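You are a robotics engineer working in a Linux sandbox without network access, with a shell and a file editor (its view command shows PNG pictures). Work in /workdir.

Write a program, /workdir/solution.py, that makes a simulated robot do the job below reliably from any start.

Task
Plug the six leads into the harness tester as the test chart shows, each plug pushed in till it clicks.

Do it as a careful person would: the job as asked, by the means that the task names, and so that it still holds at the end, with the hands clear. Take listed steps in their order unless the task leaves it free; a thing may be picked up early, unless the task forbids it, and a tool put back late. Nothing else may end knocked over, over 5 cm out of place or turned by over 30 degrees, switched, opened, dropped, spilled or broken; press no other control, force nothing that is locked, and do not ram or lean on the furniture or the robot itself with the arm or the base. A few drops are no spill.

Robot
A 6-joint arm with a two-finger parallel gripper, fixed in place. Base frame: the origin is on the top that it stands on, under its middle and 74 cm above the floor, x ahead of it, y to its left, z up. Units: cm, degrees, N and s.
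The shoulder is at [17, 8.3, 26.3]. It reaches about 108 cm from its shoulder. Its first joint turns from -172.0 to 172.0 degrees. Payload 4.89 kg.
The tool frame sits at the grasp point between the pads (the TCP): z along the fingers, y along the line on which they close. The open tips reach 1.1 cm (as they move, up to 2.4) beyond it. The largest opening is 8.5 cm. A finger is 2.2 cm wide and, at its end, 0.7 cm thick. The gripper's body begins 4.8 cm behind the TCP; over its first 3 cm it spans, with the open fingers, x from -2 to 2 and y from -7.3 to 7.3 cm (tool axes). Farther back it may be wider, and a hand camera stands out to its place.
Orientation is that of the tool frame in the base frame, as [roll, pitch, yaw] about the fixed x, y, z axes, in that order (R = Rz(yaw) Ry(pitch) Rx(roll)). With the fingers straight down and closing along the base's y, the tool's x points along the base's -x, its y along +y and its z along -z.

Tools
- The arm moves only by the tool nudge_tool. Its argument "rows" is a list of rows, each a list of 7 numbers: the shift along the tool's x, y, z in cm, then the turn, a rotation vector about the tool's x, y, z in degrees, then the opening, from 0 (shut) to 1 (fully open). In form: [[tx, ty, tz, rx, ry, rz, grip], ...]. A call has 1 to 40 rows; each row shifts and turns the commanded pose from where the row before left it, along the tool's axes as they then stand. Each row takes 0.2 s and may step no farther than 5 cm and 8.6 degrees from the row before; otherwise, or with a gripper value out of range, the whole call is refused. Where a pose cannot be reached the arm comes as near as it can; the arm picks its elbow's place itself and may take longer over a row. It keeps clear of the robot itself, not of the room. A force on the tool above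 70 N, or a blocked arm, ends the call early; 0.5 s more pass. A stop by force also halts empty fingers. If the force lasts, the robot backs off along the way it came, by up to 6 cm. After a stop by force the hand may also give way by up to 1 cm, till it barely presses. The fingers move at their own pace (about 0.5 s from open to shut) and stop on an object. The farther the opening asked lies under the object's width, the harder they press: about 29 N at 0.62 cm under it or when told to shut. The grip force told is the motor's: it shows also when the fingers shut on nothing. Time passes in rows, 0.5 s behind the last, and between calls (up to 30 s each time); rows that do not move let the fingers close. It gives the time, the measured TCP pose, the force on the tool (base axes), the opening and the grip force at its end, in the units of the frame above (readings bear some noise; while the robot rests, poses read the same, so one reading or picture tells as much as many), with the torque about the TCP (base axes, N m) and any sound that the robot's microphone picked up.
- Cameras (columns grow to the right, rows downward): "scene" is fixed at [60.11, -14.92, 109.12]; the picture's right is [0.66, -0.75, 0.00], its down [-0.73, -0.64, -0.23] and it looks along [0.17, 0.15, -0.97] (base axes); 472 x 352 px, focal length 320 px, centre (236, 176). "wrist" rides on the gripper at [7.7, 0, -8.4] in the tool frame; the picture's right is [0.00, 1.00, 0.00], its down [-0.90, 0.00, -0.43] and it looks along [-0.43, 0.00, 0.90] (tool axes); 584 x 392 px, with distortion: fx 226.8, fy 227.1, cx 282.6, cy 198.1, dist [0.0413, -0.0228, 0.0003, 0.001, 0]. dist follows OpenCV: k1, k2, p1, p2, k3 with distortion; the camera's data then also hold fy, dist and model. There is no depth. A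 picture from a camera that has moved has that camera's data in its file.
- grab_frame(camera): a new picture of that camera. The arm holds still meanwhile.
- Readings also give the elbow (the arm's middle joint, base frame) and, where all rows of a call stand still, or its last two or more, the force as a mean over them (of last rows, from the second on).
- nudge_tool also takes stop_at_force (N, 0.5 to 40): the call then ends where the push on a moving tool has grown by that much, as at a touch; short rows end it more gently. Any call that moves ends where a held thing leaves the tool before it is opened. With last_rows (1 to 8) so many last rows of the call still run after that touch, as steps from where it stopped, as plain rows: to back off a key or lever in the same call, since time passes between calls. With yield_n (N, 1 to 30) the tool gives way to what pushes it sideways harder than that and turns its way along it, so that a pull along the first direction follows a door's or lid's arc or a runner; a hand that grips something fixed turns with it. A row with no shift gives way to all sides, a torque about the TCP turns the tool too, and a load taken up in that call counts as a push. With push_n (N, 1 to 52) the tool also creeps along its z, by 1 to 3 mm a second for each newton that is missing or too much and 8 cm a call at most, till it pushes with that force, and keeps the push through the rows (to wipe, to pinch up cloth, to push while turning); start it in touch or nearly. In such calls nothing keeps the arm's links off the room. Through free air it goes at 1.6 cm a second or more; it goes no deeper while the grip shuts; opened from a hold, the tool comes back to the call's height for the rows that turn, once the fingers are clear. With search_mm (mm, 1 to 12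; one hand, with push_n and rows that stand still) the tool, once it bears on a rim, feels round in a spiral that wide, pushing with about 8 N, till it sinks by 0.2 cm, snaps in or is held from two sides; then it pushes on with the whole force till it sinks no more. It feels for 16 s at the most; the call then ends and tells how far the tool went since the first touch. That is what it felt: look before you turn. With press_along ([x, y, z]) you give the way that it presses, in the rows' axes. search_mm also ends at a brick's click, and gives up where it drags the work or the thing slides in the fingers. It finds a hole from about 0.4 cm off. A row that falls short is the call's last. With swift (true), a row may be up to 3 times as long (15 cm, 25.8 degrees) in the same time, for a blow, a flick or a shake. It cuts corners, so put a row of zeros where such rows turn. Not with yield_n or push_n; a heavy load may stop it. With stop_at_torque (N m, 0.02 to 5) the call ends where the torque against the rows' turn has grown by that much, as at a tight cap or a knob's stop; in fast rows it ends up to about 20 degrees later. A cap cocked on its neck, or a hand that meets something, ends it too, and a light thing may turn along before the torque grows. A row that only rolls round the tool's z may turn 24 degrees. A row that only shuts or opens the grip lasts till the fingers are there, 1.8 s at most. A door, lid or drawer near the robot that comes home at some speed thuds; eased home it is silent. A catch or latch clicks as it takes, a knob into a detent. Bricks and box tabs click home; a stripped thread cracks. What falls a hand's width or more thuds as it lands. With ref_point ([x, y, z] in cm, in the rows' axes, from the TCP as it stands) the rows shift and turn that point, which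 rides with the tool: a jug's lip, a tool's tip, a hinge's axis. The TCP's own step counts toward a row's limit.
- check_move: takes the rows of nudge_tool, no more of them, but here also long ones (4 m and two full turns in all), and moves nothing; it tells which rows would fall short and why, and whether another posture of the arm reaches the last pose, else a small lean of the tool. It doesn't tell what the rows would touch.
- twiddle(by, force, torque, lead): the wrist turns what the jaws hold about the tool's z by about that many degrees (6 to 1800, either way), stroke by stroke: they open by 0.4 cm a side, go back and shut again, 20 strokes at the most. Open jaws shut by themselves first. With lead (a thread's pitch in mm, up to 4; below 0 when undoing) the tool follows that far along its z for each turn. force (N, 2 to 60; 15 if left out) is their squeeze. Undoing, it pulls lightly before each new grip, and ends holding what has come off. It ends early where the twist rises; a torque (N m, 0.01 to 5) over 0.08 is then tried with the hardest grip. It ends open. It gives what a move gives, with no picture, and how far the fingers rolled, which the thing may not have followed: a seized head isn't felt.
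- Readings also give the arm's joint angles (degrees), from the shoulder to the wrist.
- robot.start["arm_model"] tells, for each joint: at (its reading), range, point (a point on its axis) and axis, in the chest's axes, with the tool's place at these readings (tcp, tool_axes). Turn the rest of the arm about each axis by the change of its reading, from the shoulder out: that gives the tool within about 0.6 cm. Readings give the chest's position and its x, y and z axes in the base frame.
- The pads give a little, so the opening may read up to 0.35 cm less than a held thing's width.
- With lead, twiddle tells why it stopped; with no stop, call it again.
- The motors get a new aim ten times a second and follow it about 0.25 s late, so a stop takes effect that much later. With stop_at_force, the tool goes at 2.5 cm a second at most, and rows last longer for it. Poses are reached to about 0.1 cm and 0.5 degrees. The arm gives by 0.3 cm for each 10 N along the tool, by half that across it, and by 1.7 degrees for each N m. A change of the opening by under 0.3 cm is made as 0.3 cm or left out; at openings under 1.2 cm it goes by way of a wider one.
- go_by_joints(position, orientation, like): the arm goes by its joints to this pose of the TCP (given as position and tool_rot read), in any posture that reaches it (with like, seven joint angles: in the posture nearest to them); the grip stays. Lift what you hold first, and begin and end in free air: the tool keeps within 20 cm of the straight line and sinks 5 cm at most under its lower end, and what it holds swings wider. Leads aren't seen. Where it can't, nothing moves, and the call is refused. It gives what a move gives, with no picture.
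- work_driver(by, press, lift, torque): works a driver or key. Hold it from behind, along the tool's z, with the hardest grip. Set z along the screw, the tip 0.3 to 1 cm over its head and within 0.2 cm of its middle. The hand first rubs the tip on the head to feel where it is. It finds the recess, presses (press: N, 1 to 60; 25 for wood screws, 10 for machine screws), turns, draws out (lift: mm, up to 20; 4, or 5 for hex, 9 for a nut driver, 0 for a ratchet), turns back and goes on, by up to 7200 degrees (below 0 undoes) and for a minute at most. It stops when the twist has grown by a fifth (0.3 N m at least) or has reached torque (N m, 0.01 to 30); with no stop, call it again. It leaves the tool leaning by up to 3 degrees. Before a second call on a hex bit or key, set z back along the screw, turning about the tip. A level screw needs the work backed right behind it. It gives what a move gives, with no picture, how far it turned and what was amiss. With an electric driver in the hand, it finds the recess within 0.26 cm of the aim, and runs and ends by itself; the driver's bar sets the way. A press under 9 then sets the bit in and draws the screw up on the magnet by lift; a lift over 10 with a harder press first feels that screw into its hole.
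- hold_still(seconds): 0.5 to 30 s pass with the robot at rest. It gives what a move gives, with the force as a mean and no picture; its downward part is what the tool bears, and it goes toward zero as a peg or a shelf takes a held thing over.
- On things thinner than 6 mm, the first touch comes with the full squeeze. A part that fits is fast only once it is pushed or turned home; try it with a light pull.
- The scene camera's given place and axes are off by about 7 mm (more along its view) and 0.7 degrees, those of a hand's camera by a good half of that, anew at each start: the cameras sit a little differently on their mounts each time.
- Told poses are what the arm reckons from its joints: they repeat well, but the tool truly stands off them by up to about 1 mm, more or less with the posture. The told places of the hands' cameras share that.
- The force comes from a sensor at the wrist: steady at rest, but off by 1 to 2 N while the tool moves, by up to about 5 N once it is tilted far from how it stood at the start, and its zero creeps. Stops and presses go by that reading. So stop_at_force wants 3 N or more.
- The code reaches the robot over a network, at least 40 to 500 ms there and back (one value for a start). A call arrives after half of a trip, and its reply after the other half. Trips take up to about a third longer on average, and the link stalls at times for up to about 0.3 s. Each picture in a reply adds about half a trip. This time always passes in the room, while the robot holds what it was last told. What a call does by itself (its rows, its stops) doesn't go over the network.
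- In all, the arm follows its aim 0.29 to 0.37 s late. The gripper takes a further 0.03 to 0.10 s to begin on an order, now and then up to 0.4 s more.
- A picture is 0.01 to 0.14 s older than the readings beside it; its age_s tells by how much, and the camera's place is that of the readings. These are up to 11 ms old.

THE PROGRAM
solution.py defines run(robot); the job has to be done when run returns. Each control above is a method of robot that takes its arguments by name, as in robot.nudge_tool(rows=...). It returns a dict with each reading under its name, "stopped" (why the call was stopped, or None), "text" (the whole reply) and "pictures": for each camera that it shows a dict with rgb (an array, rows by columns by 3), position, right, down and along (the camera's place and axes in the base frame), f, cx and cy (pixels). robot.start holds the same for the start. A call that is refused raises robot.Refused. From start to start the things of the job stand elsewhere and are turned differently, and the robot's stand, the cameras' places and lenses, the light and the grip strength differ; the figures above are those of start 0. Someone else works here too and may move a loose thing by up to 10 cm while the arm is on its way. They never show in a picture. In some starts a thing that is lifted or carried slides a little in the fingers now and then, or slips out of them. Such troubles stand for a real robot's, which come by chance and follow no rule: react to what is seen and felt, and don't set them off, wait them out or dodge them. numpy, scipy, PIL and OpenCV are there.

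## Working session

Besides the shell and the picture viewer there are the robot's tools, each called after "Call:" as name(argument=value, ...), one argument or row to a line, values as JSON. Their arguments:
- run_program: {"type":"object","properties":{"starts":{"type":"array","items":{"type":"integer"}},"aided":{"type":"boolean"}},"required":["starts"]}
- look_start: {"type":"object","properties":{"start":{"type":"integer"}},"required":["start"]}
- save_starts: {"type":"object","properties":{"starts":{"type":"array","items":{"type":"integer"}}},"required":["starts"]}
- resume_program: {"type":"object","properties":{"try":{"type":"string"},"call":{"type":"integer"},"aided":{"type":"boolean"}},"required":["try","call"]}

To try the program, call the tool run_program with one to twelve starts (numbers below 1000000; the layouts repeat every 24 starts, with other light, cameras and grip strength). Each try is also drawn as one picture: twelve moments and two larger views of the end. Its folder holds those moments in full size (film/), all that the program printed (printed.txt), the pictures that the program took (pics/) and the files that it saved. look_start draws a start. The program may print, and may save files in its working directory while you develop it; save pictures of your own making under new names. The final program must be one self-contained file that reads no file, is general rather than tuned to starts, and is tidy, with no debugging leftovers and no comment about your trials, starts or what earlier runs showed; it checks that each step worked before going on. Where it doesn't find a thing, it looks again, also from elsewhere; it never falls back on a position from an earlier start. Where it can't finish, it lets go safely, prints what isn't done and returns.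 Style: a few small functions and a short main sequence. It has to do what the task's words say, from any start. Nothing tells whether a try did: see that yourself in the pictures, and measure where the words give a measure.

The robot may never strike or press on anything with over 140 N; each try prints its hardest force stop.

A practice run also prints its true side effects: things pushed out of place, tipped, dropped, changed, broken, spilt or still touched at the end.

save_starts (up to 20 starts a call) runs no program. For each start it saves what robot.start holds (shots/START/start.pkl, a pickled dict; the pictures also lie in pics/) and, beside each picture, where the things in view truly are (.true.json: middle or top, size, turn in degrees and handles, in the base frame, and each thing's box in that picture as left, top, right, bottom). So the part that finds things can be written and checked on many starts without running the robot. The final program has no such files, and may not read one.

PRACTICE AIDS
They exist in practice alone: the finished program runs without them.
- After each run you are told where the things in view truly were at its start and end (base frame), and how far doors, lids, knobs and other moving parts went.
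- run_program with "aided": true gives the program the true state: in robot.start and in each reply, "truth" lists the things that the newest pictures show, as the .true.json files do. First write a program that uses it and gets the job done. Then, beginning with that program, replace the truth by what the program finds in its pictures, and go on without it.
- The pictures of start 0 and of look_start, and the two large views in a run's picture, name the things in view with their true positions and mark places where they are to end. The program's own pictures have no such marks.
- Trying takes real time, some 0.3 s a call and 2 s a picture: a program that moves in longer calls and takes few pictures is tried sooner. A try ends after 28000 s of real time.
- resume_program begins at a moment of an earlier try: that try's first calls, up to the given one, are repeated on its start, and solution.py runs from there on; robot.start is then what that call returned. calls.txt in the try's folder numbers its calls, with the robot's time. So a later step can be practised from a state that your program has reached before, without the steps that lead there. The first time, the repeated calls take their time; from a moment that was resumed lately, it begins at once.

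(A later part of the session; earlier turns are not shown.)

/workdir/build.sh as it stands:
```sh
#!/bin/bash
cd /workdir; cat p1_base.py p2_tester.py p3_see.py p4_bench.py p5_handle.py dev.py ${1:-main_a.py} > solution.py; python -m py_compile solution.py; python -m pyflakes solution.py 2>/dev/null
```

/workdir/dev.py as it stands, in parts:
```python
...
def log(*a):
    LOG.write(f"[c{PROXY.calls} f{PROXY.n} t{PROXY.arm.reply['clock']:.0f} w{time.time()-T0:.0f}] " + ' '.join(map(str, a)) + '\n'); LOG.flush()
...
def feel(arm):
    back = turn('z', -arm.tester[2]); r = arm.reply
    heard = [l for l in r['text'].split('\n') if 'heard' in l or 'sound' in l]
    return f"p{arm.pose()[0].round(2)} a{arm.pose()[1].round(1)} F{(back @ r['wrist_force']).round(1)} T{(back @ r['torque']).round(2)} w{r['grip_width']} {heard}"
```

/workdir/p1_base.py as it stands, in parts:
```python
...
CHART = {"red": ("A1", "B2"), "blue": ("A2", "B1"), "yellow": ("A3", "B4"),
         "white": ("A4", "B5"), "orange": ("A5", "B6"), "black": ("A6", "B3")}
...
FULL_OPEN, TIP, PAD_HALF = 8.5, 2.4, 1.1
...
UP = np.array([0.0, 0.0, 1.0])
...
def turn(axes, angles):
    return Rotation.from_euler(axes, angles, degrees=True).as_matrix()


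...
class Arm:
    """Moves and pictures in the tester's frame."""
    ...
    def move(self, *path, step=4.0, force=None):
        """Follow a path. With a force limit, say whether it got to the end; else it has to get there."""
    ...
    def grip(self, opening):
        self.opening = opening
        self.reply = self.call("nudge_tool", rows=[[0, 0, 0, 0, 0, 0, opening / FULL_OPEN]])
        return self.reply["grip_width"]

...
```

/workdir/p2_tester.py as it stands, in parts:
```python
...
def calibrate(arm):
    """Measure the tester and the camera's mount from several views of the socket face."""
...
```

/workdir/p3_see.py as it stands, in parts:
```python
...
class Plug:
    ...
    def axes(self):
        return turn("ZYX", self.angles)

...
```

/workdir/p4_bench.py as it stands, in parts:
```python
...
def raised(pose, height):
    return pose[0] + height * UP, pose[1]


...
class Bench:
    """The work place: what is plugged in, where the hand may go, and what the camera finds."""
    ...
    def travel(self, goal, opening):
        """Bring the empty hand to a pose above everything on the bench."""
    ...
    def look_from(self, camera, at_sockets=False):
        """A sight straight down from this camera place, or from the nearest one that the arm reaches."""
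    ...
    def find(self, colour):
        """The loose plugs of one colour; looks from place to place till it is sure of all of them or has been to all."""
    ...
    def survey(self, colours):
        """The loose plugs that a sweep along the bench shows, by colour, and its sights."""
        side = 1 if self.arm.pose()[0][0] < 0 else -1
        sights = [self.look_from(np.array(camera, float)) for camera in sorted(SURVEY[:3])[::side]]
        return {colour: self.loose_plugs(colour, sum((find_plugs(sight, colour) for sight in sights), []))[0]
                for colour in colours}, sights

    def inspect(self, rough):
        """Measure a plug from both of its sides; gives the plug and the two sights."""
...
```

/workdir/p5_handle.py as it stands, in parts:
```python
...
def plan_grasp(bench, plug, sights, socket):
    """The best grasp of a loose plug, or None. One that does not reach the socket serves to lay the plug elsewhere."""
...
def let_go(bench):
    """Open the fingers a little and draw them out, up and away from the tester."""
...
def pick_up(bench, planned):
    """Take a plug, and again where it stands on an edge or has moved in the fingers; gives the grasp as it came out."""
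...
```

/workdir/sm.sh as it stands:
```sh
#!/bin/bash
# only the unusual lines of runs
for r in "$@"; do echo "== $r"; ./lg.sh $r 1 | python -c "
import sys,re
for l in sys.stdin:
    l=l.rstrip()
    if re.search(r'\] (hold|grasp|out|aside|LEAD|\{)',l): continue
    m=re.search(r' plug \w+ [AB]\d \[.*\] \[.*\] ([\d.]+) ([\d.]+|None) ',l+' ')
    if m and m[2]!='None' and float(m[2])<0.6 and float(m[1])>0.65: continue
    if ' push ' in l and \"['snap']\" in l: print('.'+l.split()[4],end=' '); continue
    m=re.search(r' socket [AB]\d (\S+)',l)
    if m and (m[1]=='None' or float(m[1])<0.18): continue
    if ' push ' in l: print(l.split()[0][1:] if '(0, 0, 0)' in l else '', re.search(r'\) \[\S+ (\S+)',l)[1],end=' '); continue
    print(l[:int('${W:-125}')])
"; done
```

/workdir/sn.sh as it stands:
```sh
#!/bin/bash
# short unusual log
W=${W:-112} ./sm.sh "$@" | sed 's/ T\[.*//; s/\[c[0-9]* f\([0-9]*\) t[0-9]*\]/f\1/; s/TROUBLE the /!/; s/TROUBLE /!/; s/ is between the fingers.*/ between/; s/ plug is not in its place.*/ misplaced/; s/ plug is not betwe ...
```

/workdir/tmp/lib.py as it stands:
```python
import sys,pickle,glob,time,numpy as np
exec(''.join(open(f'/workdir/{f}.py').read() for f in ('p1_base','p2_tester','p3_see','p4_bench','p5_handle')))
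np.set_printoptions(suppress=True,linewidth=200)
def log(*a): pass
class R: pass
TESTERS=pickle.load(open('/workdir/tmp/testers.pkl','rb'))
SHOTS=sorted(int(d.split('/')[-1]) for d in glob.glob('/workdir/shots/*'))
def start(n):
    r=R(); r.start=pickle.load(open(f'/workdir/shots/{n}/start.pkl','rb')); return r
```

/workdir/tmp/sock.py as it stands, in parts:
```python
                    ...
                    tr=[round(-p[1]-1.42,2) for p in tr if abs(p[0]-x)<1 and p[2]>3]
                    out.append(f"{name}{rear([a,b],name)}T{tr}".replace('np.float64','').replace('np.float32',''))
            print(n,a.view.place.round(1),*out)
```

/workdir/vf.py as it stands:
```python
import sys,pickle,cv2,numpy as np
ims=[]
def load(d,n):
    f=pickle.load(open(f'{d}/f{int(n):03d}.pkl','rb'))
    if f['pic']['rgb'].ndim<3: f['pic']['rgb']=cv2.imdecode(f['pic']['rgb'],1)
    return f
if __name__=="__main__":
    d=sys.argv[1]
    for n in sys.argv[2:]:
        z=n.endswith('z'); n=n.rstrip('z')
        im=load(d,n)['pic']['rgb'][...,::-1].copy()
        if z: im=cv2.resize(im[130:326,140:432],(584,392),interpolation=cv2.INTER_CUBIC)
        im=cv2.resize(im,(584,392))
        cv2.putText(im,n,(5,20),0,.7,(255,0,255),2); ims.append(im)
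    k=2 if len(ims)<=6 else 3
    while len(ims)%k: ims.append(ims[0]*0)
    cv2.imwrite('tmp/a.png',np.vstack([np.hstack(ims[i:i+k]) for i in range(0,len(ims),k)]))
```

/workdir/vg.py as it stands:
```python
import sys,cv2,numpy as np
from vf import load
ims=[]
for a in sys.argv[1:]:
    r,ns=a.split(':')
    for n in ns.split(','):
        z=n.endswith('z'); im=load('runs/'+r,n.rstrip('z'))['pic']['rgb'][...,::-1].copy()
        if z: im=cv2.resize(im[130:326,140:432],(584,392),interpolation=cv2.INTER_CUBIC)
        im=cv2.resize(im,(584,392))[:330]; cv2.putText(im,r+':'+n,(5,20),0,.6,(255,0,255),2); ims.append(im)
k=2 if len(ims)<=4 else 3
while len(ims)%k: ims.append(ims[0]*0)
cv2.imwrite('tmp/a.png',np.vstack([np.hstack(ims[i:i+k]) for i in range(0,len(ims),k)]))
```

```bash
cd /workdir; for s in 85 88 81 83; do grep -A1 "] {" runs/037_start$s/log.txt | grep -v '^--' | head -6 | cut -c1-330; echo; done; python vg.py 037_start85:9,23,46,49,85,95
```

```text
[c27 f10 t36 w36] {'red': ([(2, -12, 9), (8, -11, 6)],), 'blue': ([(-30, -16, 11), (-25, -15, 10)],), 'yellow': ([(32, -12, -22), (27, -10, -22)],), 'white': ([(-20, -4, 13), (-14, -3, 14)],), 'orange': ([(-3, -7, 21), (2, -5, 20)], 'black', 'red'), 'black': ([(14, -5, -4), (8, -4, -1)], 'orange')}
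[c27 f10 t36 w36] LEAD black
[c74 f24 t128 w120] {'red': ([(2, -12, 9), (9, -11, 2)], 'black'), 'blue': ([(-30, -16, 11), (-25, -15, 10)],), 'yellow': ([(32, -12, -23), (27, -10, -22)],), 'white': ([(-20, -4, 13), (-14, -2, 13)],), 'orange': ([(-3, -7, 21), (2, -5, 21)], 'red')}
[c74 f24 t128 w120] LEAD red
[c169 f47 t388 w410] {'blue': ([(-30, -16, 11), (-25, -15, 10)],), 'yellow': ([(32, -12, -22), (27, -10, -22)],), 'white': ([(-20, -4, 14), (-14, -2, 12)], 'red'), 'orange': ([(2, -5, 23), (-3, -7, 21)], 'red')}
[c169 f47 t388 w410] LEAD orange

[c27 f10 t36 w30] {'red': ([(8, -6, 35), (3, -9, 34)],), 'blue': ([(-30, -12, -32), (-35, -9, -32)],), 'yellow': ([(27, -10, 1), (32, -10, -1)],), 'white': ([(-14, -5, -24), (-20, -3, -23)],), 'orange': ([(-4, -9, 4), (-9, -10, 4)],), 'black': ([(20, -4, 12), (26, -3, 10)],)}
[c27 f10 t36 w30] LEAD red
[c73 f23 t139 w130] {'blue': ([(-30, -12, -32), (-35, -9, -32)],), 'yellow': ([(32, -10, 0), (27, -10, 1)],), 'white': ([(-14, -5, -24), (-20, -3, -25)], 'red'), 'orange': ([(-10, -10, 4), (-4, -9, 2)], 'red'), 'black': ([(20, -4, 12), (26, -3, 9)], 'yellow')}
[c73 f23 t139 w130] LEAD black
[c121 f37 t241 w210] {'blue': ([(-30, -12, -32), (-35, -9, -32)],), 'yellow': ([(32, -10, -1), (27, -10, 0)],), 'white': ([(-14, -5, -24), (-20, -3, -23)], 'red'), 'orange': ([(-9, -10, 4), (-4, -9, 4)], 'red')}
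[c121 f37 t241 w210] LEAD orange

[c27 f10 t31 w36] {'red': ([(2, -14, 15), (7, -13, 14)], 'black', 'orange'), 'blue': ([(-35, -12, 9), (-29, -11, 9)],), 'yellow': ([(29, -11, -10), (35, -12, -10)],), 'white': ([(-15, -13, 26), (-21, -16, 26)],), 'orange': ([(2, -3, 0), (-4, -3, -2)],), 'black': ([(19, -12, -13), (14, -11, -11)], 'red')}
[c27 f10 t31 w36] LEAD orange
[c79 f23 t134 w131] {'red': ([(6, -13, 2), (7, -13, 17)],), 'blue': ([(-35, -12, 9), (-29, -11, 9)],), 'yellow': ([(29, -11, -10), (35, -12, -10)],), 'white': ([(-15, -13, 26), (-20, -16, 26)],), 'black': ([(19, -12, -13), (14, -11, -14)], 'red', 'orange')}
[c79 f23 t134 w131] LEAD red
[c209 f63 t424 w428] {'blue': ([(-35, -12, 9), (-29, -11, 9)],), 'yellow': ([(29, -11, -10), (35, -12, -10)],), 'white': ([(-16, -13, 27), (-21, -16, 26)],), 'black': ([(17, -17, -94), (16, -12, -71)], 'red', 'orange')}
[c209 f63 t424 w428] LEAD yellow

[c27 f10 t39 w40] {'red': ([(5, -5, -8), (10, -6, -8)],), 'blue': ([(-31, -7, -8), (-37, -6, -8)],), 'yellow': ([(33, -18, -33), (27, -15, -39)],), 'white': ([(-18, -9, 2), (-23, -9, 3)],), 'orange': ([(-5, -7, 4), (-10, -7, 3)],), 'black': ([(20, -15, 28), (14, -17, 28)], 'yellow')}
[c27 f10 t39 w40] LEAD orange
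[c79 f23 t155 w145] {'red': ([(5, -5, -8), (10, -6, -7)], 'orange'), 'blue': ([(-31, -7, -8), (-37, -6, -8)],), 'yellow': ([(33, -18, -34), (27, -15, -38)],), 'white': ([(-18, -9, 3), (-23, -9, 3)],), 'black': ([(20, -15, 28), (14, -17, 28)], 'yellow')}
[c79 f23 t155 w145] LEAD white
[c126 f37 t271 w244] {'red': ([(10, -2, -16), (4, -3, -7)], 'orange'), 'blue': ([(-37, -6, -8), (-31, -7, -7)],), 'yellow': ([(27, -15, -38), (33, -18, -34)],), 'black': ([(20, -15, 28), (14, -17, 28)], 'yellow')}
[c126 f37 t271 w244] LEAD red
```

View /workdir/tmp/a.png

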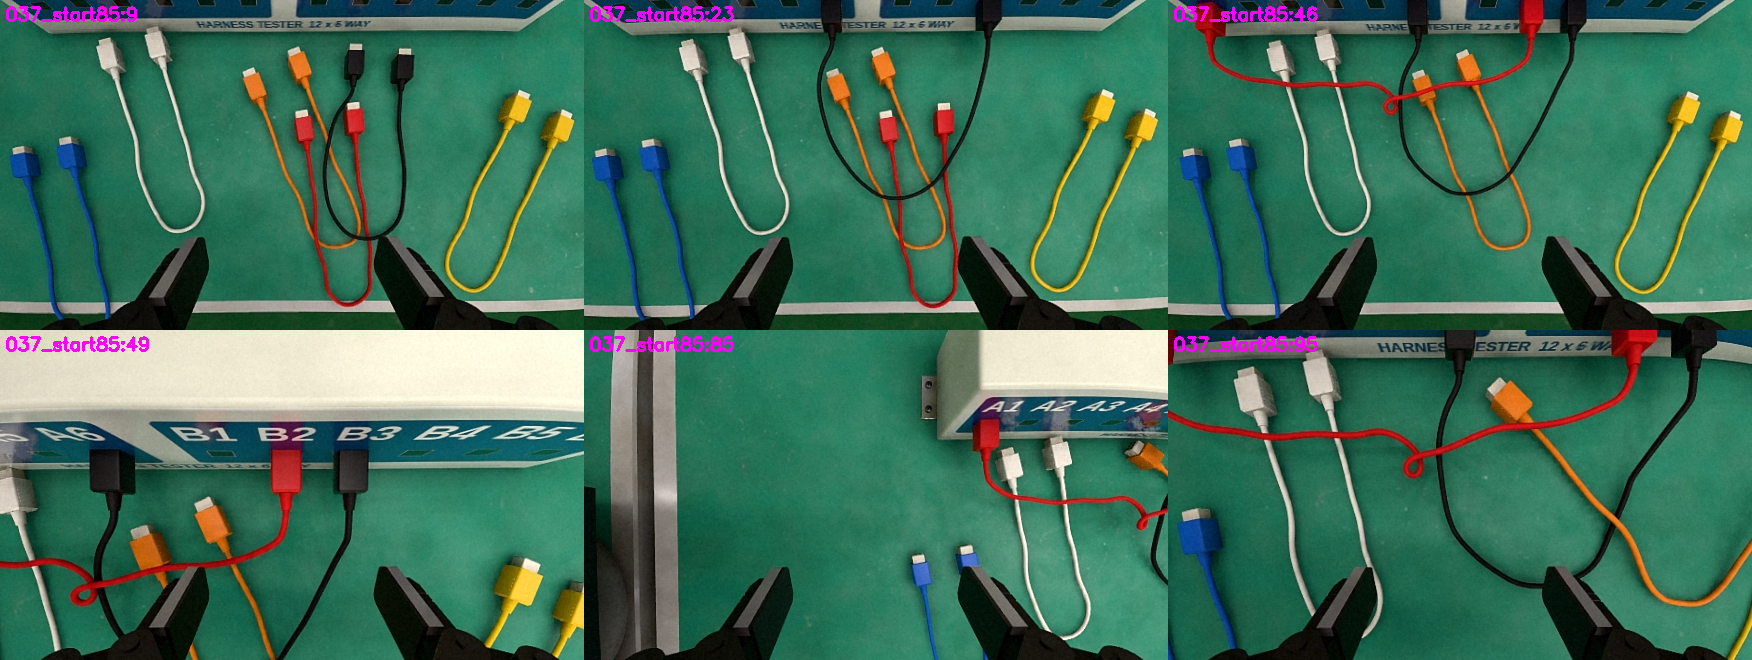

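```bash
cd /workdir; python vg.py 037_start88:9,36,44,57,74,103,117,232,280
```

```text
(no output)
```

View /workdir/tmp/a.png

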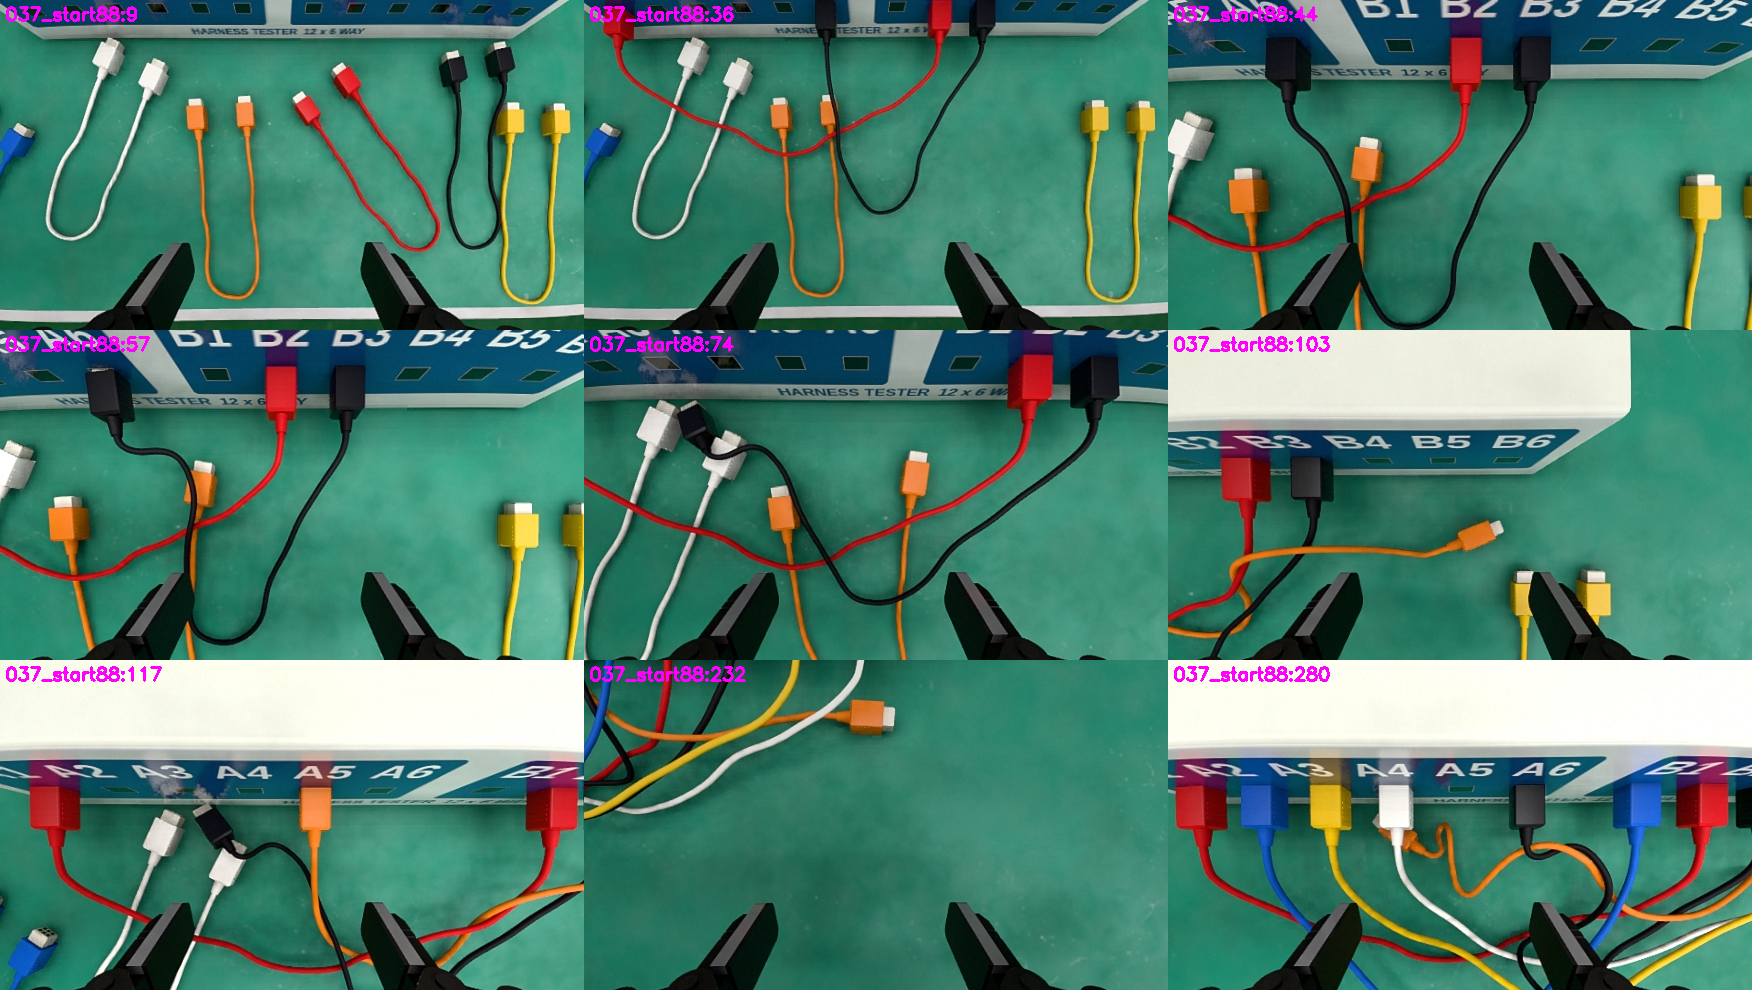

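```bash
cd /workdir; ./sn.sh 037_start83 | cut -c1-110 | head -50; python vg.py 037_start81:9,22,62,86,165 037_start83:9,36,$(ls runs/037_start83/f[0-9]*.pkl | wc -l | awk '{print $1-3","$1-2}')
```

```text
== 037_start83
.A5 .B5 .A4 .A1 c165 0.42 .B2 .B1 .A2 .A3 .B4 f93 plug black B3 [-12.64 -12.98 1.26] [93.9 0 -11.3] 0.73 0.86
f95 pull black nose 1.59 0.34 [] [-15.4 -13.9 2.5] [108 0 -11] lift 0.3 by [-2.3 5.5]
f95 pinch 1.66
f95 pull stopped p[-17.73 -8.37 2.64] a[74.2 -0.2 -11.3] F[0.8 -0.7 1.8]
f107 plug black A6 [-13.79 -10.57 1.37] [84.8 -0 -13.2] 0.67 0.85
f108 regrip [83 0 -13] 1.89
c353 0.16 c355 0.06 c357 0.29  0.36  0.55 f110 tamp A6 [] p[-3.45 -3.5 6.07] a
f119 plug black B3 [-4.58 -3.84 1.37] [-6.3 -0 -23.1] 0.84 None
f121 pull black 2.41 0.74 [] [-9.9 -12 3.7] [96 0 25] lift 0.7 by [-11.9 -16.3]
.B3 .A6 f136 socket A3 0.35
f140 tamp A3 [] p[-16.02 -5.14 6.23
f140 tamp B4 [] p[16.04 -4.81 6.07] a
f143 socket A3 0.35
f144 ['heard: pop']
f147 tamp A3 [] p[-16.17 -3.44 5.92
f164 plug yellow A3 [-14.88 -5.35 2.27] [54.1 24.4 -28.2] 0.67 None
f166 pull yellow 3.13 1.34 [] [-0.5 -5.6 5.6] [-59 0 45] lift 0.7 by [4.1 -2.9]
f176 plug yellow A3 [-11.15 -10.14 1.04] [31.2 0 -11.1] 0.87 1.42
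f178 pull yellow nose 1.54 0.67 [] [-11.1 -10.1 3] [45 0 29] lift 0.3 by [2.4 3.8]
f178 pinch 1.95
f178 pull stopped p[-9.89 -8.26 3.34] a[27.8 0 29] F[-1.9 0.1 -0.3]
f181 plug yellow A3 [-12.63 -7.77 1.11] [37 0 -13.2] 0.88 1.53
f182 !yellow misplaced
f187 plug yellow A3 [-12.75 -8.07 1.15] [34.7 0 -12.6] 0.88 1.55
f189 pull yellow 1.75 0.38 [] [-9.1 -10.2 2.7] [-60 0 25] lift 4.0 by [3.1 -1.2]
f196 regrip [72 -23 -33] 1.73
f197 lay down [-11.7 -22.2 0.8] [113 0 0] -30
f204 regrip [140 0 -28] 1.6
f205 lay down [-2.8 -19.5 0.8] [163 0 0] -30
f212 lay down [-5.1 -18.4 1.8] [166 0 -30] 30
f217 regrip [167 0 -30] 1.6
f218 lay down [-3.6 -17.3 0.8] [180 0 0] 30
f224 ['heard: pop']
f225 ['heard: pop']
f231 plug yellow A3 [13.02 -5.05 1.25] [-35.3 0 -19.5] 0.88 0.96
f233 pull yellow 1.89 0.67 [] [16 -6.3 5.6] [-12 0 5] lift 4.0 by [-4.8 -2.1]
f233 pull stopped p[15.92 -6.35 6.68] a[-11.7 -0.1 5] F[-0.9 0.1 0]
f243 plug yellow A3 [13.03 -5.05 1.29] [-35.9 0 -21.8] 0.91 0.62
.A3 .A6 f256 plug black B3 [5.28 -14.51 0.84] [-74.1 18.7 -2.4] 0.75 1.49
f258 pull black 1.83 0.53 [] [1.1 -17.3 2.5] [72 0 5] lift 0.7 by [-7.2 -2.1]
f258 pull stopped p[-2.94 -18.49 3.28] a[72.2 -0.3 5.3] F[0.7 2.9 0.7]
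f261 plug black B3 [4.68 -14.79 1] [-74.3 0 -7.4] 0.84 0.97
f262 caught p[10.42 -10.93 9.83] a[-3.6 -0.1 46.4] F[-3.3 0.9 -0.2]
.B3 f270 SEATED 12 []
```

View /workdir/tmp/a.png

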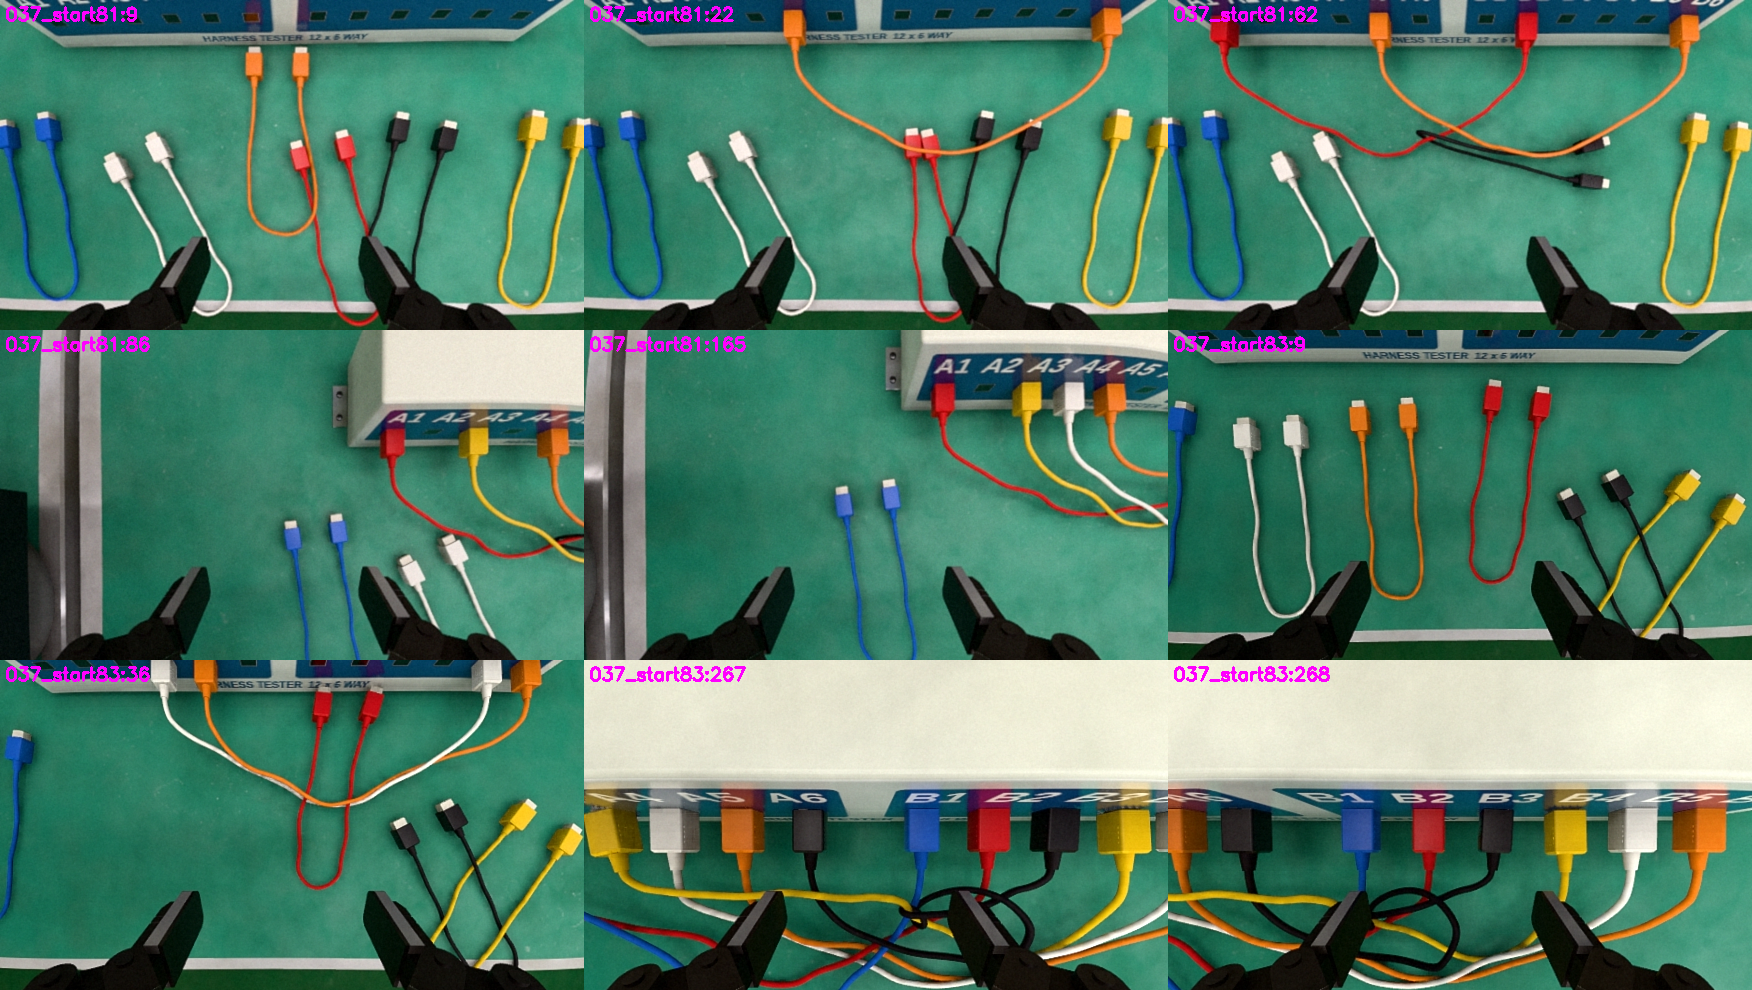

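```bash
cd /workdir
cat > main_x.py <<'E'
def run(robot):
    arm = Arm(robot); calibrate(arm); bench = Bench(arm)
    found, sights = bench.survey(["white", "orange", "red", "black"])
    for colour, lift in (("white", 0.4), ("orange", 3.0), ("red", 0.4), ("black", 3.0)):
        for k in range(2):
            try:
                plugs = bench.find(colour)
                log("FOUND", colour, [(p.place.round(1), p.angles[0].round()) for p in plugs])
                plugs = sorted(plugs, key=lambda p: -p.place[1])
                if plugs[0].place[1] < -17.5: break
                plug, sights = bench.inspect(plugs[0])
                out = np.sign((plug.place - plugs[-1].place) @ plug.axes[:, 0])
                grasp = plan_grasp(bench, plug, sights, CHART[colour][0])
                grasp = pick_up(bench, grasp)
                back = (plug.place[1] + 19.5) / max(plug.axes[1, 1], 0.7)
                shift = turn("z", plug.angles[0]) @ [1.0 * out, -back, 0]
                end = grasp.place + shift, grasp.angles
                ok = arm.move(raised(grasp.pose, lift), raised(end, lift), raised(end, 0.1), step=0.5, force=5)
                log("SLID", colour, shift.round(1), ok)
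                bench.last_seen[colour] = plug.place + shift
                let_go(bench)
            except Trouble as t:
                log("TROUBLE", t); let_go(bench)
        bench.look_from(np.array([0., -22, 30])); log("AFTER", colour)
E
./build.sh main_x.py
```

```text
(no output)
```

Call:
run_program(
  starts=[88,85,93],
  aided=true,
)

```text
start 88: the program crashed; ended at 211 s after 124 calls; force stops 0; side effects: none; picture: runs/043_start88/film.png
truly, at the start (base frame, cm): red lead middle [88.7, 2.4, 0.3]; red plug middle [79.4, 10.7, 0.8], turned 35.0 degrees; red plug middle [84.0, 13.9, 0.8], turned 35.0 degrees; blue lead middle [36.8, -1.5, 0.3]; blue plug middle [41.0, 10.1, 0.8], turned -33.0 degrees; blue plug middle [45.7, 7.1, 0.8], turned -33.0 degrees; yellow lead middle [105.6, -2.9, 0.3]; yellow plug middle [102.8, 9.2, 0.8], turned 0.0 degrees; yellow plug middle [108.4, 9.2, 0.8], turned 0.0 degrees; white lead middle [54.0, 4.5, 0.3]; white plug middle [56.5, 16.6, 0.8], turned -25.0 degrees; white plug middle [61.6, 14.3, 0.8], turned -25.0 degrees; orange lead middle [70.1, -2.1, 0.3]; orange plug middle [66.6, 9.8, 0.8], turned 3.0 degrees; orange plug middle [72.2, 10.1, 0.8], turned 3.0 degrees; black lead middle [99.2, 3.7, 0.3]
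truly, at the end (base frame, cm): red lead middle [91.8, -7.0, 0.3]; red plug middle [89.9, 6.7, 0.8], turned 17.0 degrees; blue lead middle [36.8, -1.5, 0.3]; blue plug middle [41.0, 10.1, 0.8], turned -33.0 degrees; blue plug middle [45.7, 7.1, 0.8], turned -33.0 degrees; yellow lead middle [105.6, -2.9, 0.3]; yellow plug middle [102.8, 9.2, 0.8], turned 0.0 degrees; yellow plug middle [108.4, 9.2, 0.8], turned 0.0 degrees; white lead middle [54.5, -11.1, 0.3]; white plug middle [47.7, 1.2, 0.8], turned 20.0 degrees; white plug middle [59.6, 0.1, 0.8], turned -1.0 degrees; orange lead middle [66.7, -11.0, 0.3]; orange plug middle [74.3, 0.7, 0.8], turned -25.0 degrees; black lead middle [99.2, 3.7, 0.3]; black plug middle [96.2, 15.1, 0.8], turned 12.0 degrees; black plug middle [101.7, 16.2, 0.8], turned 12.0 degrees
Traceback (most recent call last):
  File "solution.py", line 1535, in run
    grasp = pick_up(bench, grasp)
  File "solution.py", line 1295, in pick_up
    grasp, width = planned, take(bench, planned)
                            ~~~~^^^^^^^^^^^^^^^^
  File "solution.py", line 962, in take
    over, near, entry, _ = grasp.way_in()
                           ^^^^^^^^^^^^
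AttributeError: 'NoneType' object has no attribute 'way_in'

start 85: the program ran to its end; ended at 263 s after 151 calls; force stops 0; side effects: none; picture: runs/043_start85/film.png
truly, at the start (base frame, cm): red lead middle [82.9, -3.8, 0.4]; red plug middle [78.4, 7.8, 0.8], turned 9.0 degrees; red plug middle [84.2, 8.6, 0.8], turned 6.0 degrees; blue lead middle [50.9, -7.7, 0.3]; blue plug middle [45.9, 3.7, 0.8], turned 10.0 degrees; blue plug middle [51.4, 4.7, 0.8], turned 10.0 degrees; yellow lead middle [100.5, -2.5, 0.3]; yellow plug middle [107.7, 7.7, 0.8], turned -22.0 degrees; white lead middle [61.8, 4.8, 0.3]; white plug middle [56.2, 15.9, 0.8], turned 14.0 degrees; white plug middle [61.6, 17.1, 0.8], turned 14.0 degrees; orange lead middle [79.8, 2.5, 0.3]; orange plug middle [72.8, 12.5, 0.8], turned 21.0 degrees; orange plug middle [77.9, 14.8, 0.8], turned 22.0 degrees; black lead middle [85.7, 3.2, 0.5]; black plug middle [84.1, 15.1, 0.8], turned -2.0 degrees
truly, at the end (base frame, cm): red lead middle [82.6, -12.0, 0.3]; red plug middle [78.1, 0.0, 0.8], turned 1.0 degrees; red plug middle [87.8, 0.1, 0.8], turned -6.0 degrees; blue lead middle [49.6, -7.9, 0.3]; blue plug middle [45.9, 3.7, 0.8], turned 8.0 degrees; blue plug middle [51.4, 4.5, 0.8], turned 1.0 degrees; yellow lead middle [100.5, -2.5, 0.3]; yellow plug middle [102.5, 9.8, 0.8], turned -22.0 degrees; yellow plug middle [107.7, 7.7, 0.8], turned -22.0 degrees; white lead middle [62.6, -9.7, 0.3]; white plug middle [55.1, 0.9, 0.8], turned 14.0 degrees; white plug middle [69.3, 3.1, 0.8], turned -19.0 degrees; orange lead middle [76.7, -17.4, -0.6]; orange plug middle [75.2, -3.1, 0.8], turned 0.0 degrees; orange plug middle [85.5, -9.8, 0.9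], turned -18.0 degrees; black lead middle [84.4, -7.8, 0.6]

start 93: the program ran to its end; ended at 321 s after 152 calls; force stops 0; side effects: none; picture: runs/043_start93/film.png
truly, at the start (base frame, cm): red lead middle [34.8, 58.7, 0.3]; red plug middle [23.0, 55.1, 0.8], turned 94.0 degrees; red plug middle [22.6, 60.7, 0.8], turned 94.0 degrees; blue lead middle [46.5, 20.2, 0.3]; blue plug middle [34.4, 17.9, 0.8], turned 88.0 degrees; blue plug middle [34.6, 23.5, 0.8], turned 88.0 degrees; yellow lead middle [32.1, 84.1, 0.6]; yellow plug middle [19.7, 85.3, 0.8], turned 70.0 degrees; yellow plug middle [21.6, 90.6, 0.8], turned 72.0 degrees; white lead middle [33.8, 27.7, 0.3]; white plug middle [21.2, 26.5, 0.8], turned 78.0 degrees; white plug middle [22.4, 32.0, 0.8], turned 78.0 degrees; orange lead middle [32.5, 45.5, 0.3]; orange plug middle [20.4, 42.6, 0.8], turned 91.0 degrees; orange plug middle [20.4, 48.2, 0.8], turned 91.0 degrees; black lead middle [32.4, 80.0, 0.3]
truly, at the end (base frame, cm): red lead middle [44.7, 60.1, 0.3]; red plug middle [34.5, 52.7, 0.8], turned 101.0 degrees; red plug middle [31.4, 65.6, 0.8], turned 77.0 degrees; blue lead middle [47.4, 19.7, 0.2]; blue plug middle [34.5, 17.9, 0.8], turned 90.0 degrees; blue plug middle [36.5, 20.5, 0.8], turned 105.0 degrees; yellow lead middle [33.6, 87.4, 0.3]; yellow plug middle [21.4, 85.3, 0.8], turned 87.0 degrees; yellow plug middle [21.7, 90.5, 0.8], turned 84.0 degrees; white lead middle [45.9, 31.7, 0.3]; white plug middle [35.0, 23.1, 0.8], turned 115.0 degrees; white plug middle [33.8, 35.8, 0.8], turned 84.0 degrees; orange lead middle [47.2, 41.9, 0.2]; orange plug middle [33.0, 38.6, 0.8], turned 95.0 degrees; orange plug middle [38.6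, 51.0, 0.8], turned 69.0 degrees; black lead middle [43.1, 82.8, 0.3]
```

```bash
cd /workdir; for s in 88 85 93; do grep -h 'FOUND\|SLID\|TROUBLE\|AFTER' runs/043_start$s/log.txt | sed 's/array//g; s/np.float64//g; s/\[c[0-9]* \(f[0-9]*\) t[0-9]* w[0-9]*\]/\1/' | cut -c1-130; echo; done; A() { grep AFTER runs/$1/log.txt | sed 's/.* f\([0-9]*\) .*/\1/' | tail -$2 | paste -sd,; }; python vg.py 043_start88:$(A 043_start88 3) 043_start85:$(A 043_start85 3) 043_start93:$(A 043_start93 3)
```

```text
f11 FOUND white [(([-19.6,  -2.9,   0.8]), (-25.0)), (([-14.4,  -5.2,   0.8]), (-24.0))]
f14 SLID white [ -8.5 -16.2   0. ] True
f15 FOUND white [(([-17.6, -13.3,   0.8]), (0.0)), (([-28.4, -18.2,   0.8]), (17.0))]
f18 SLID white [ 1.1 -6.1  0. ] True
f19 AFTER white
f20 FOUND orange [(([-3.9, -9.4,  0.8]), (3.0)), (([-9.5, -9.7,  0.8]), (4.0))]
f23 SLID orange [  1.6 -10.1   0. ] True
f24 FOUND orange [(([ -1.5, -18.4,   0.8]), (-25.0)), (([ -9.3, -12.7,   0.8]), (-16.0))]
f27 SLID orange [-2.9 -6.5  0. ] True
f28 AFTER orange
f29 FOUND red [(([ 3.4, -8.8,  0.8]), (35.0)), (([ 8. , -5.6,  0.8]), (34.0))]
f32 SLID red [ 10.5 -13.3   0. ] False
f33 FOUND red [(([ 13.8, -11.6,   0.8]), (9.0)), (([  4.8, -10.8,   0.8]), (18.0))]
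f36 SLID red [ 1.8 -9.1  0. ] False
f37 AFTER red
f38 FOUND black [(([20.2, -4.4,  0.8]), (12.0)), (([25.7, -3.3,  0.8]), (11.0))]

f11 FOUND white [(([-19.8,  -3.6,   0.8]), (13.0)), (([-14.3,  -2.5,   0.8]), (13.0))]
f14 SLID white [  5.2 -16.9   0. ] True
f15 FOUND white [(([ -5.9, -15.6,   0.8]), (-44.0)), (([-18.8,  -7.4,   0.8]), (-4.0))]
f18 SLID white [ -2.  -11.9   0. ] True
f19 AFTER white
f20 FOUND orange [(([-3.3, -6.9,  0.8]), (21.0)), (([ 1.9, -4.6,  0.8]), (21.0))]
f23 SLID orange [  6.8 -14.5   0. ] False
f24 FOUND orange [(([  0.5, -15.6,   0.8]), (3.0)), (([  8.6, -18.2,   0.8]), (4.0))]
f27 SLID orange [-0.8 -3.9  0. ] True
f28 AFTER orange
f29 FOUND red [(([  2.3, -11.8,   0.8]), (7.0)), (([  9.2, -11.5,   0.8]), (4.0))]
f32 SLID red [ 1.7 -7.9  0. ] True
f33 FOUND red [(([ 11.2, -19.2,   0.8]), (-1.0)), (([  2.9, -14.7,   0.8]), (0.0))]
f36 SLID red [-1.  -4.8  0. ] True
f37 AFTER red
f38 FOUND black [(([ 8. , -7.7,  0.8]), (4.0)), (([13.7, -5.1,  0.8]), (1.0))]
f41 SLID black [  1.3 -14.4   0. ] True
f42 FOUND black [(([ 17.8, -15.6,   0.8]), (-16.0)), (([ 8.6, -9. ,  0.8]), (5.0))]
f45 SLID black [ -0.1 -10.6   0. ] False
f46 AFTER black

f12 FOUND white [(([-24.5,  -5.7,   0.8]), (-12.0)), (([-19. ,  -6.9,   0.8]), (-12.0))]
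f15 SLID white [ -3.9 -13.6   0. ] True
f16 FOUND white [(([-19.3,  -9. ,   0.8]), (17.0)), (([-29.3, -18.5,   0.8]), (45.0))]
f19 SLID white [  4.2 -10.1   0. ] True
f20 AFTER white
f21 FOUND orange [(([-8.5, -5. ,  0.8]), (1.0)), (([-2.9, -4.9,  0.8]), (1.0))]
f24 SLID orange [  1.2 -14.6   0. ] True
f25 FOUND orange [(([  2.5, -15.4,   0.8]), (-45.0)), (([-8.4, -7.8,  0.8]), (-12.0))]
f28 SLID orange [ -3.5 -11.5   0. ] True
f29 AFTER orange
f30 FOUND red [(([ 4.1, -7.5,  0.8]), (5.0)), (([ 9.7, -7.1,  0.8]), (3.0))]
f33 SLID red [  1.8 -12.3   0. ] True
f34 FOUND red [(([ 15.3, -14.8,   0.8]), (-37.0)), (([ 4.4, -8.9,  0.8]), (-6.0))]
f37 SLID red [ -2.2 -10.5   0. ] True
f38 AFTER red
f39 FOUND black [(([21.4, -7.2,  0.8]), (23.0)), (([26.4, -4.9,  0.8]), (22.0))]
f42 SLID black [  7.1 -14.2   0. ] False
f43 FOUND black [(([22.8, -9.4,  0.8]), (19.0)), (([29.1, -9.7,  0.8]), (18.0))]
f46 SLID black [  2.5 -10.4   0. ] True
f47 AFTER black
```

View /workdir/tmp/a.png

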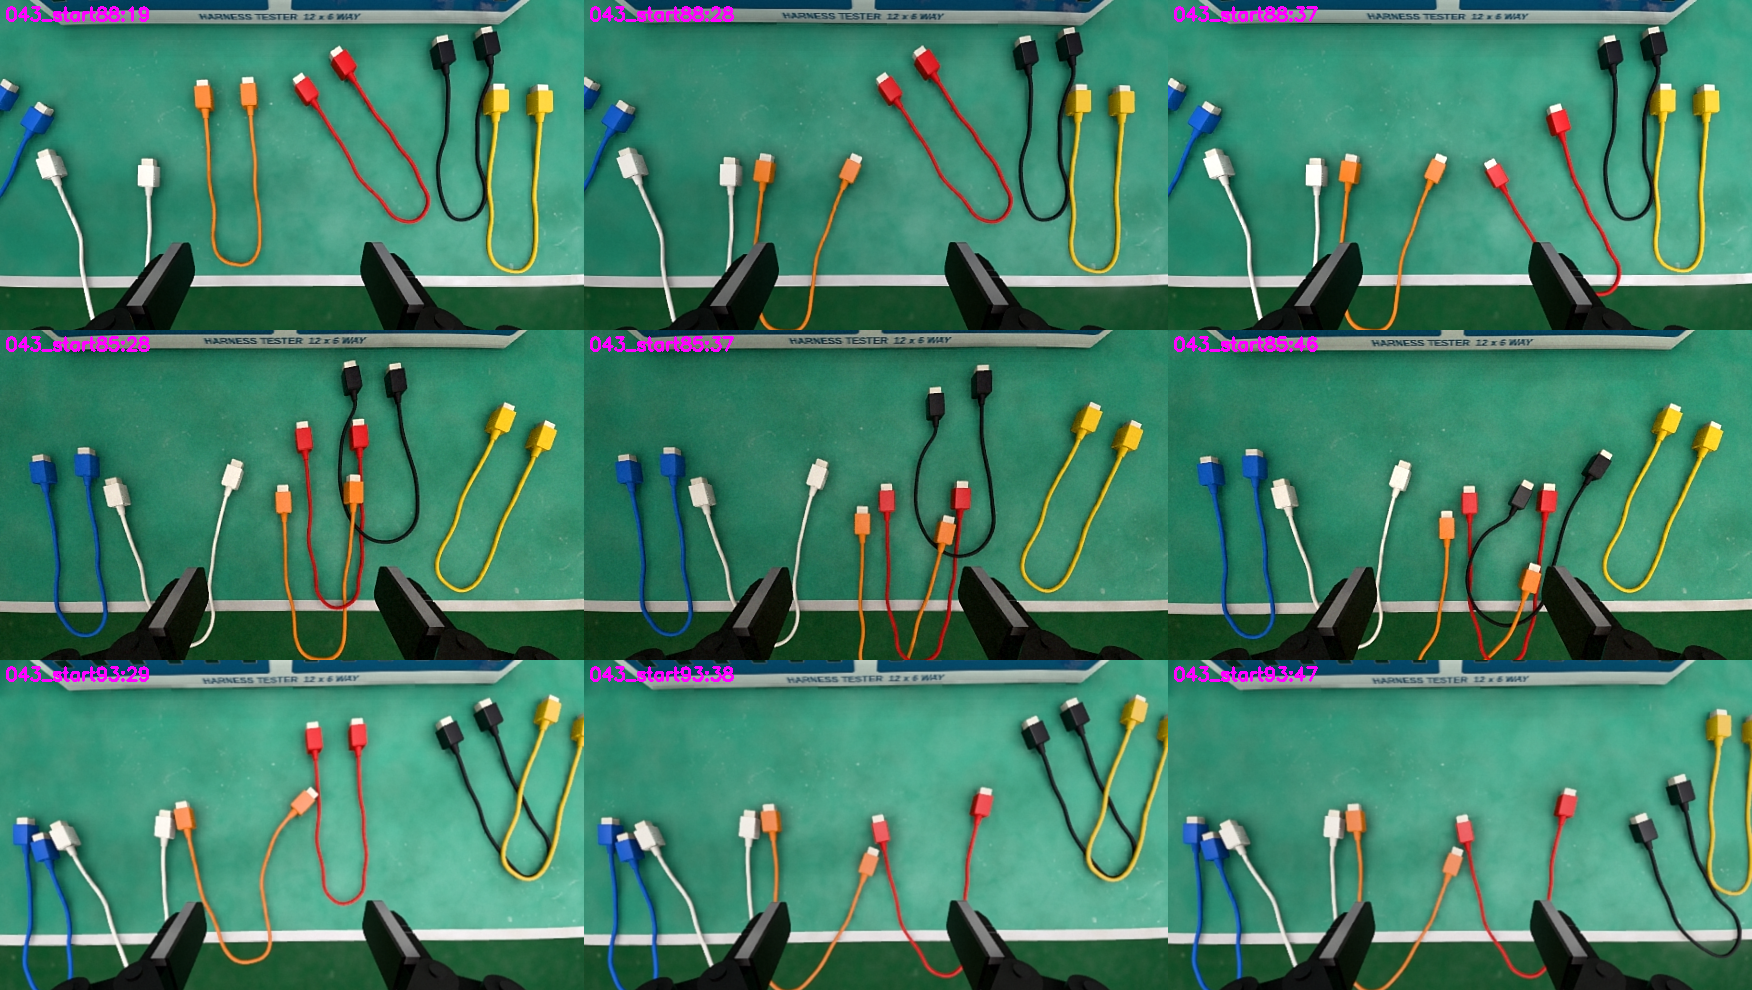

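```bash
cd /workdir
cat > main_x.py <<'E'
def run(robot):
    arm = Arm(robot); calibrate(arm); bench = Bench(arm)
    found, sights = bench.survey(["white", "orange", "red", "black"])
    for colour, opening in (("white", 3.6), ("orange", 3.6), ("red", 3.6), ("black", 3.6)):
        try:
            plugs = bench.find(colour)
            log("FOUND", colour, [(p.place.round(1), p.angles[0].round()) for p in plugs])
            mid = np.mean([p.place for p in plugs], axis=0) * [1, 1, 0]
            heading = np.mean([p.angles[0] for p in plugs])
            axis = turn("z", heading)[:, 1]
            far = (max(p.place[1] for p in plugs) + 19) / axis[1]
            if far < 1: continue
            tip = TIP - 1.3 * (opening / FULL_OPEN) ** 2.5
            land = mid - 15 * axis + (tip + 0.08) * UP
            angles = np.array([heading, 0, 0])
            bench.travel((land + 7 * UP, angles), 1.6)
            arm.move((land + 1.5 * UP, angles)); arm.move((land + 0.2 * UP, angles), step=0.5, force=6)
            arm.grip(opening)
            end = land - (5.7 + far) * axis
            path = [(land, angles)]
            if end[1] < -37: path += [(land - (land[1] + 36.5) / axis[1] * axis, angles), (end - 0.6 * UP, angles)]
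            else: path += [(end, angles)]
            ok = arm.move(*path, step=0.5, force=5)
            log("SLID", colour, round(far, 1), ok, feel(arm))
            arm.shift(0.8 * axis, step=0.5, force=8); arm.grip(1.6); arm.shift(9 * UP)
        except Trouble as t:
            log("TROUBLE", t); let_go(bench)
        bench.look_from(np.array([0., -22, 30])); log("AFTER", colour)
E
./build.sh main_x.py
```

```text
(no output)
```

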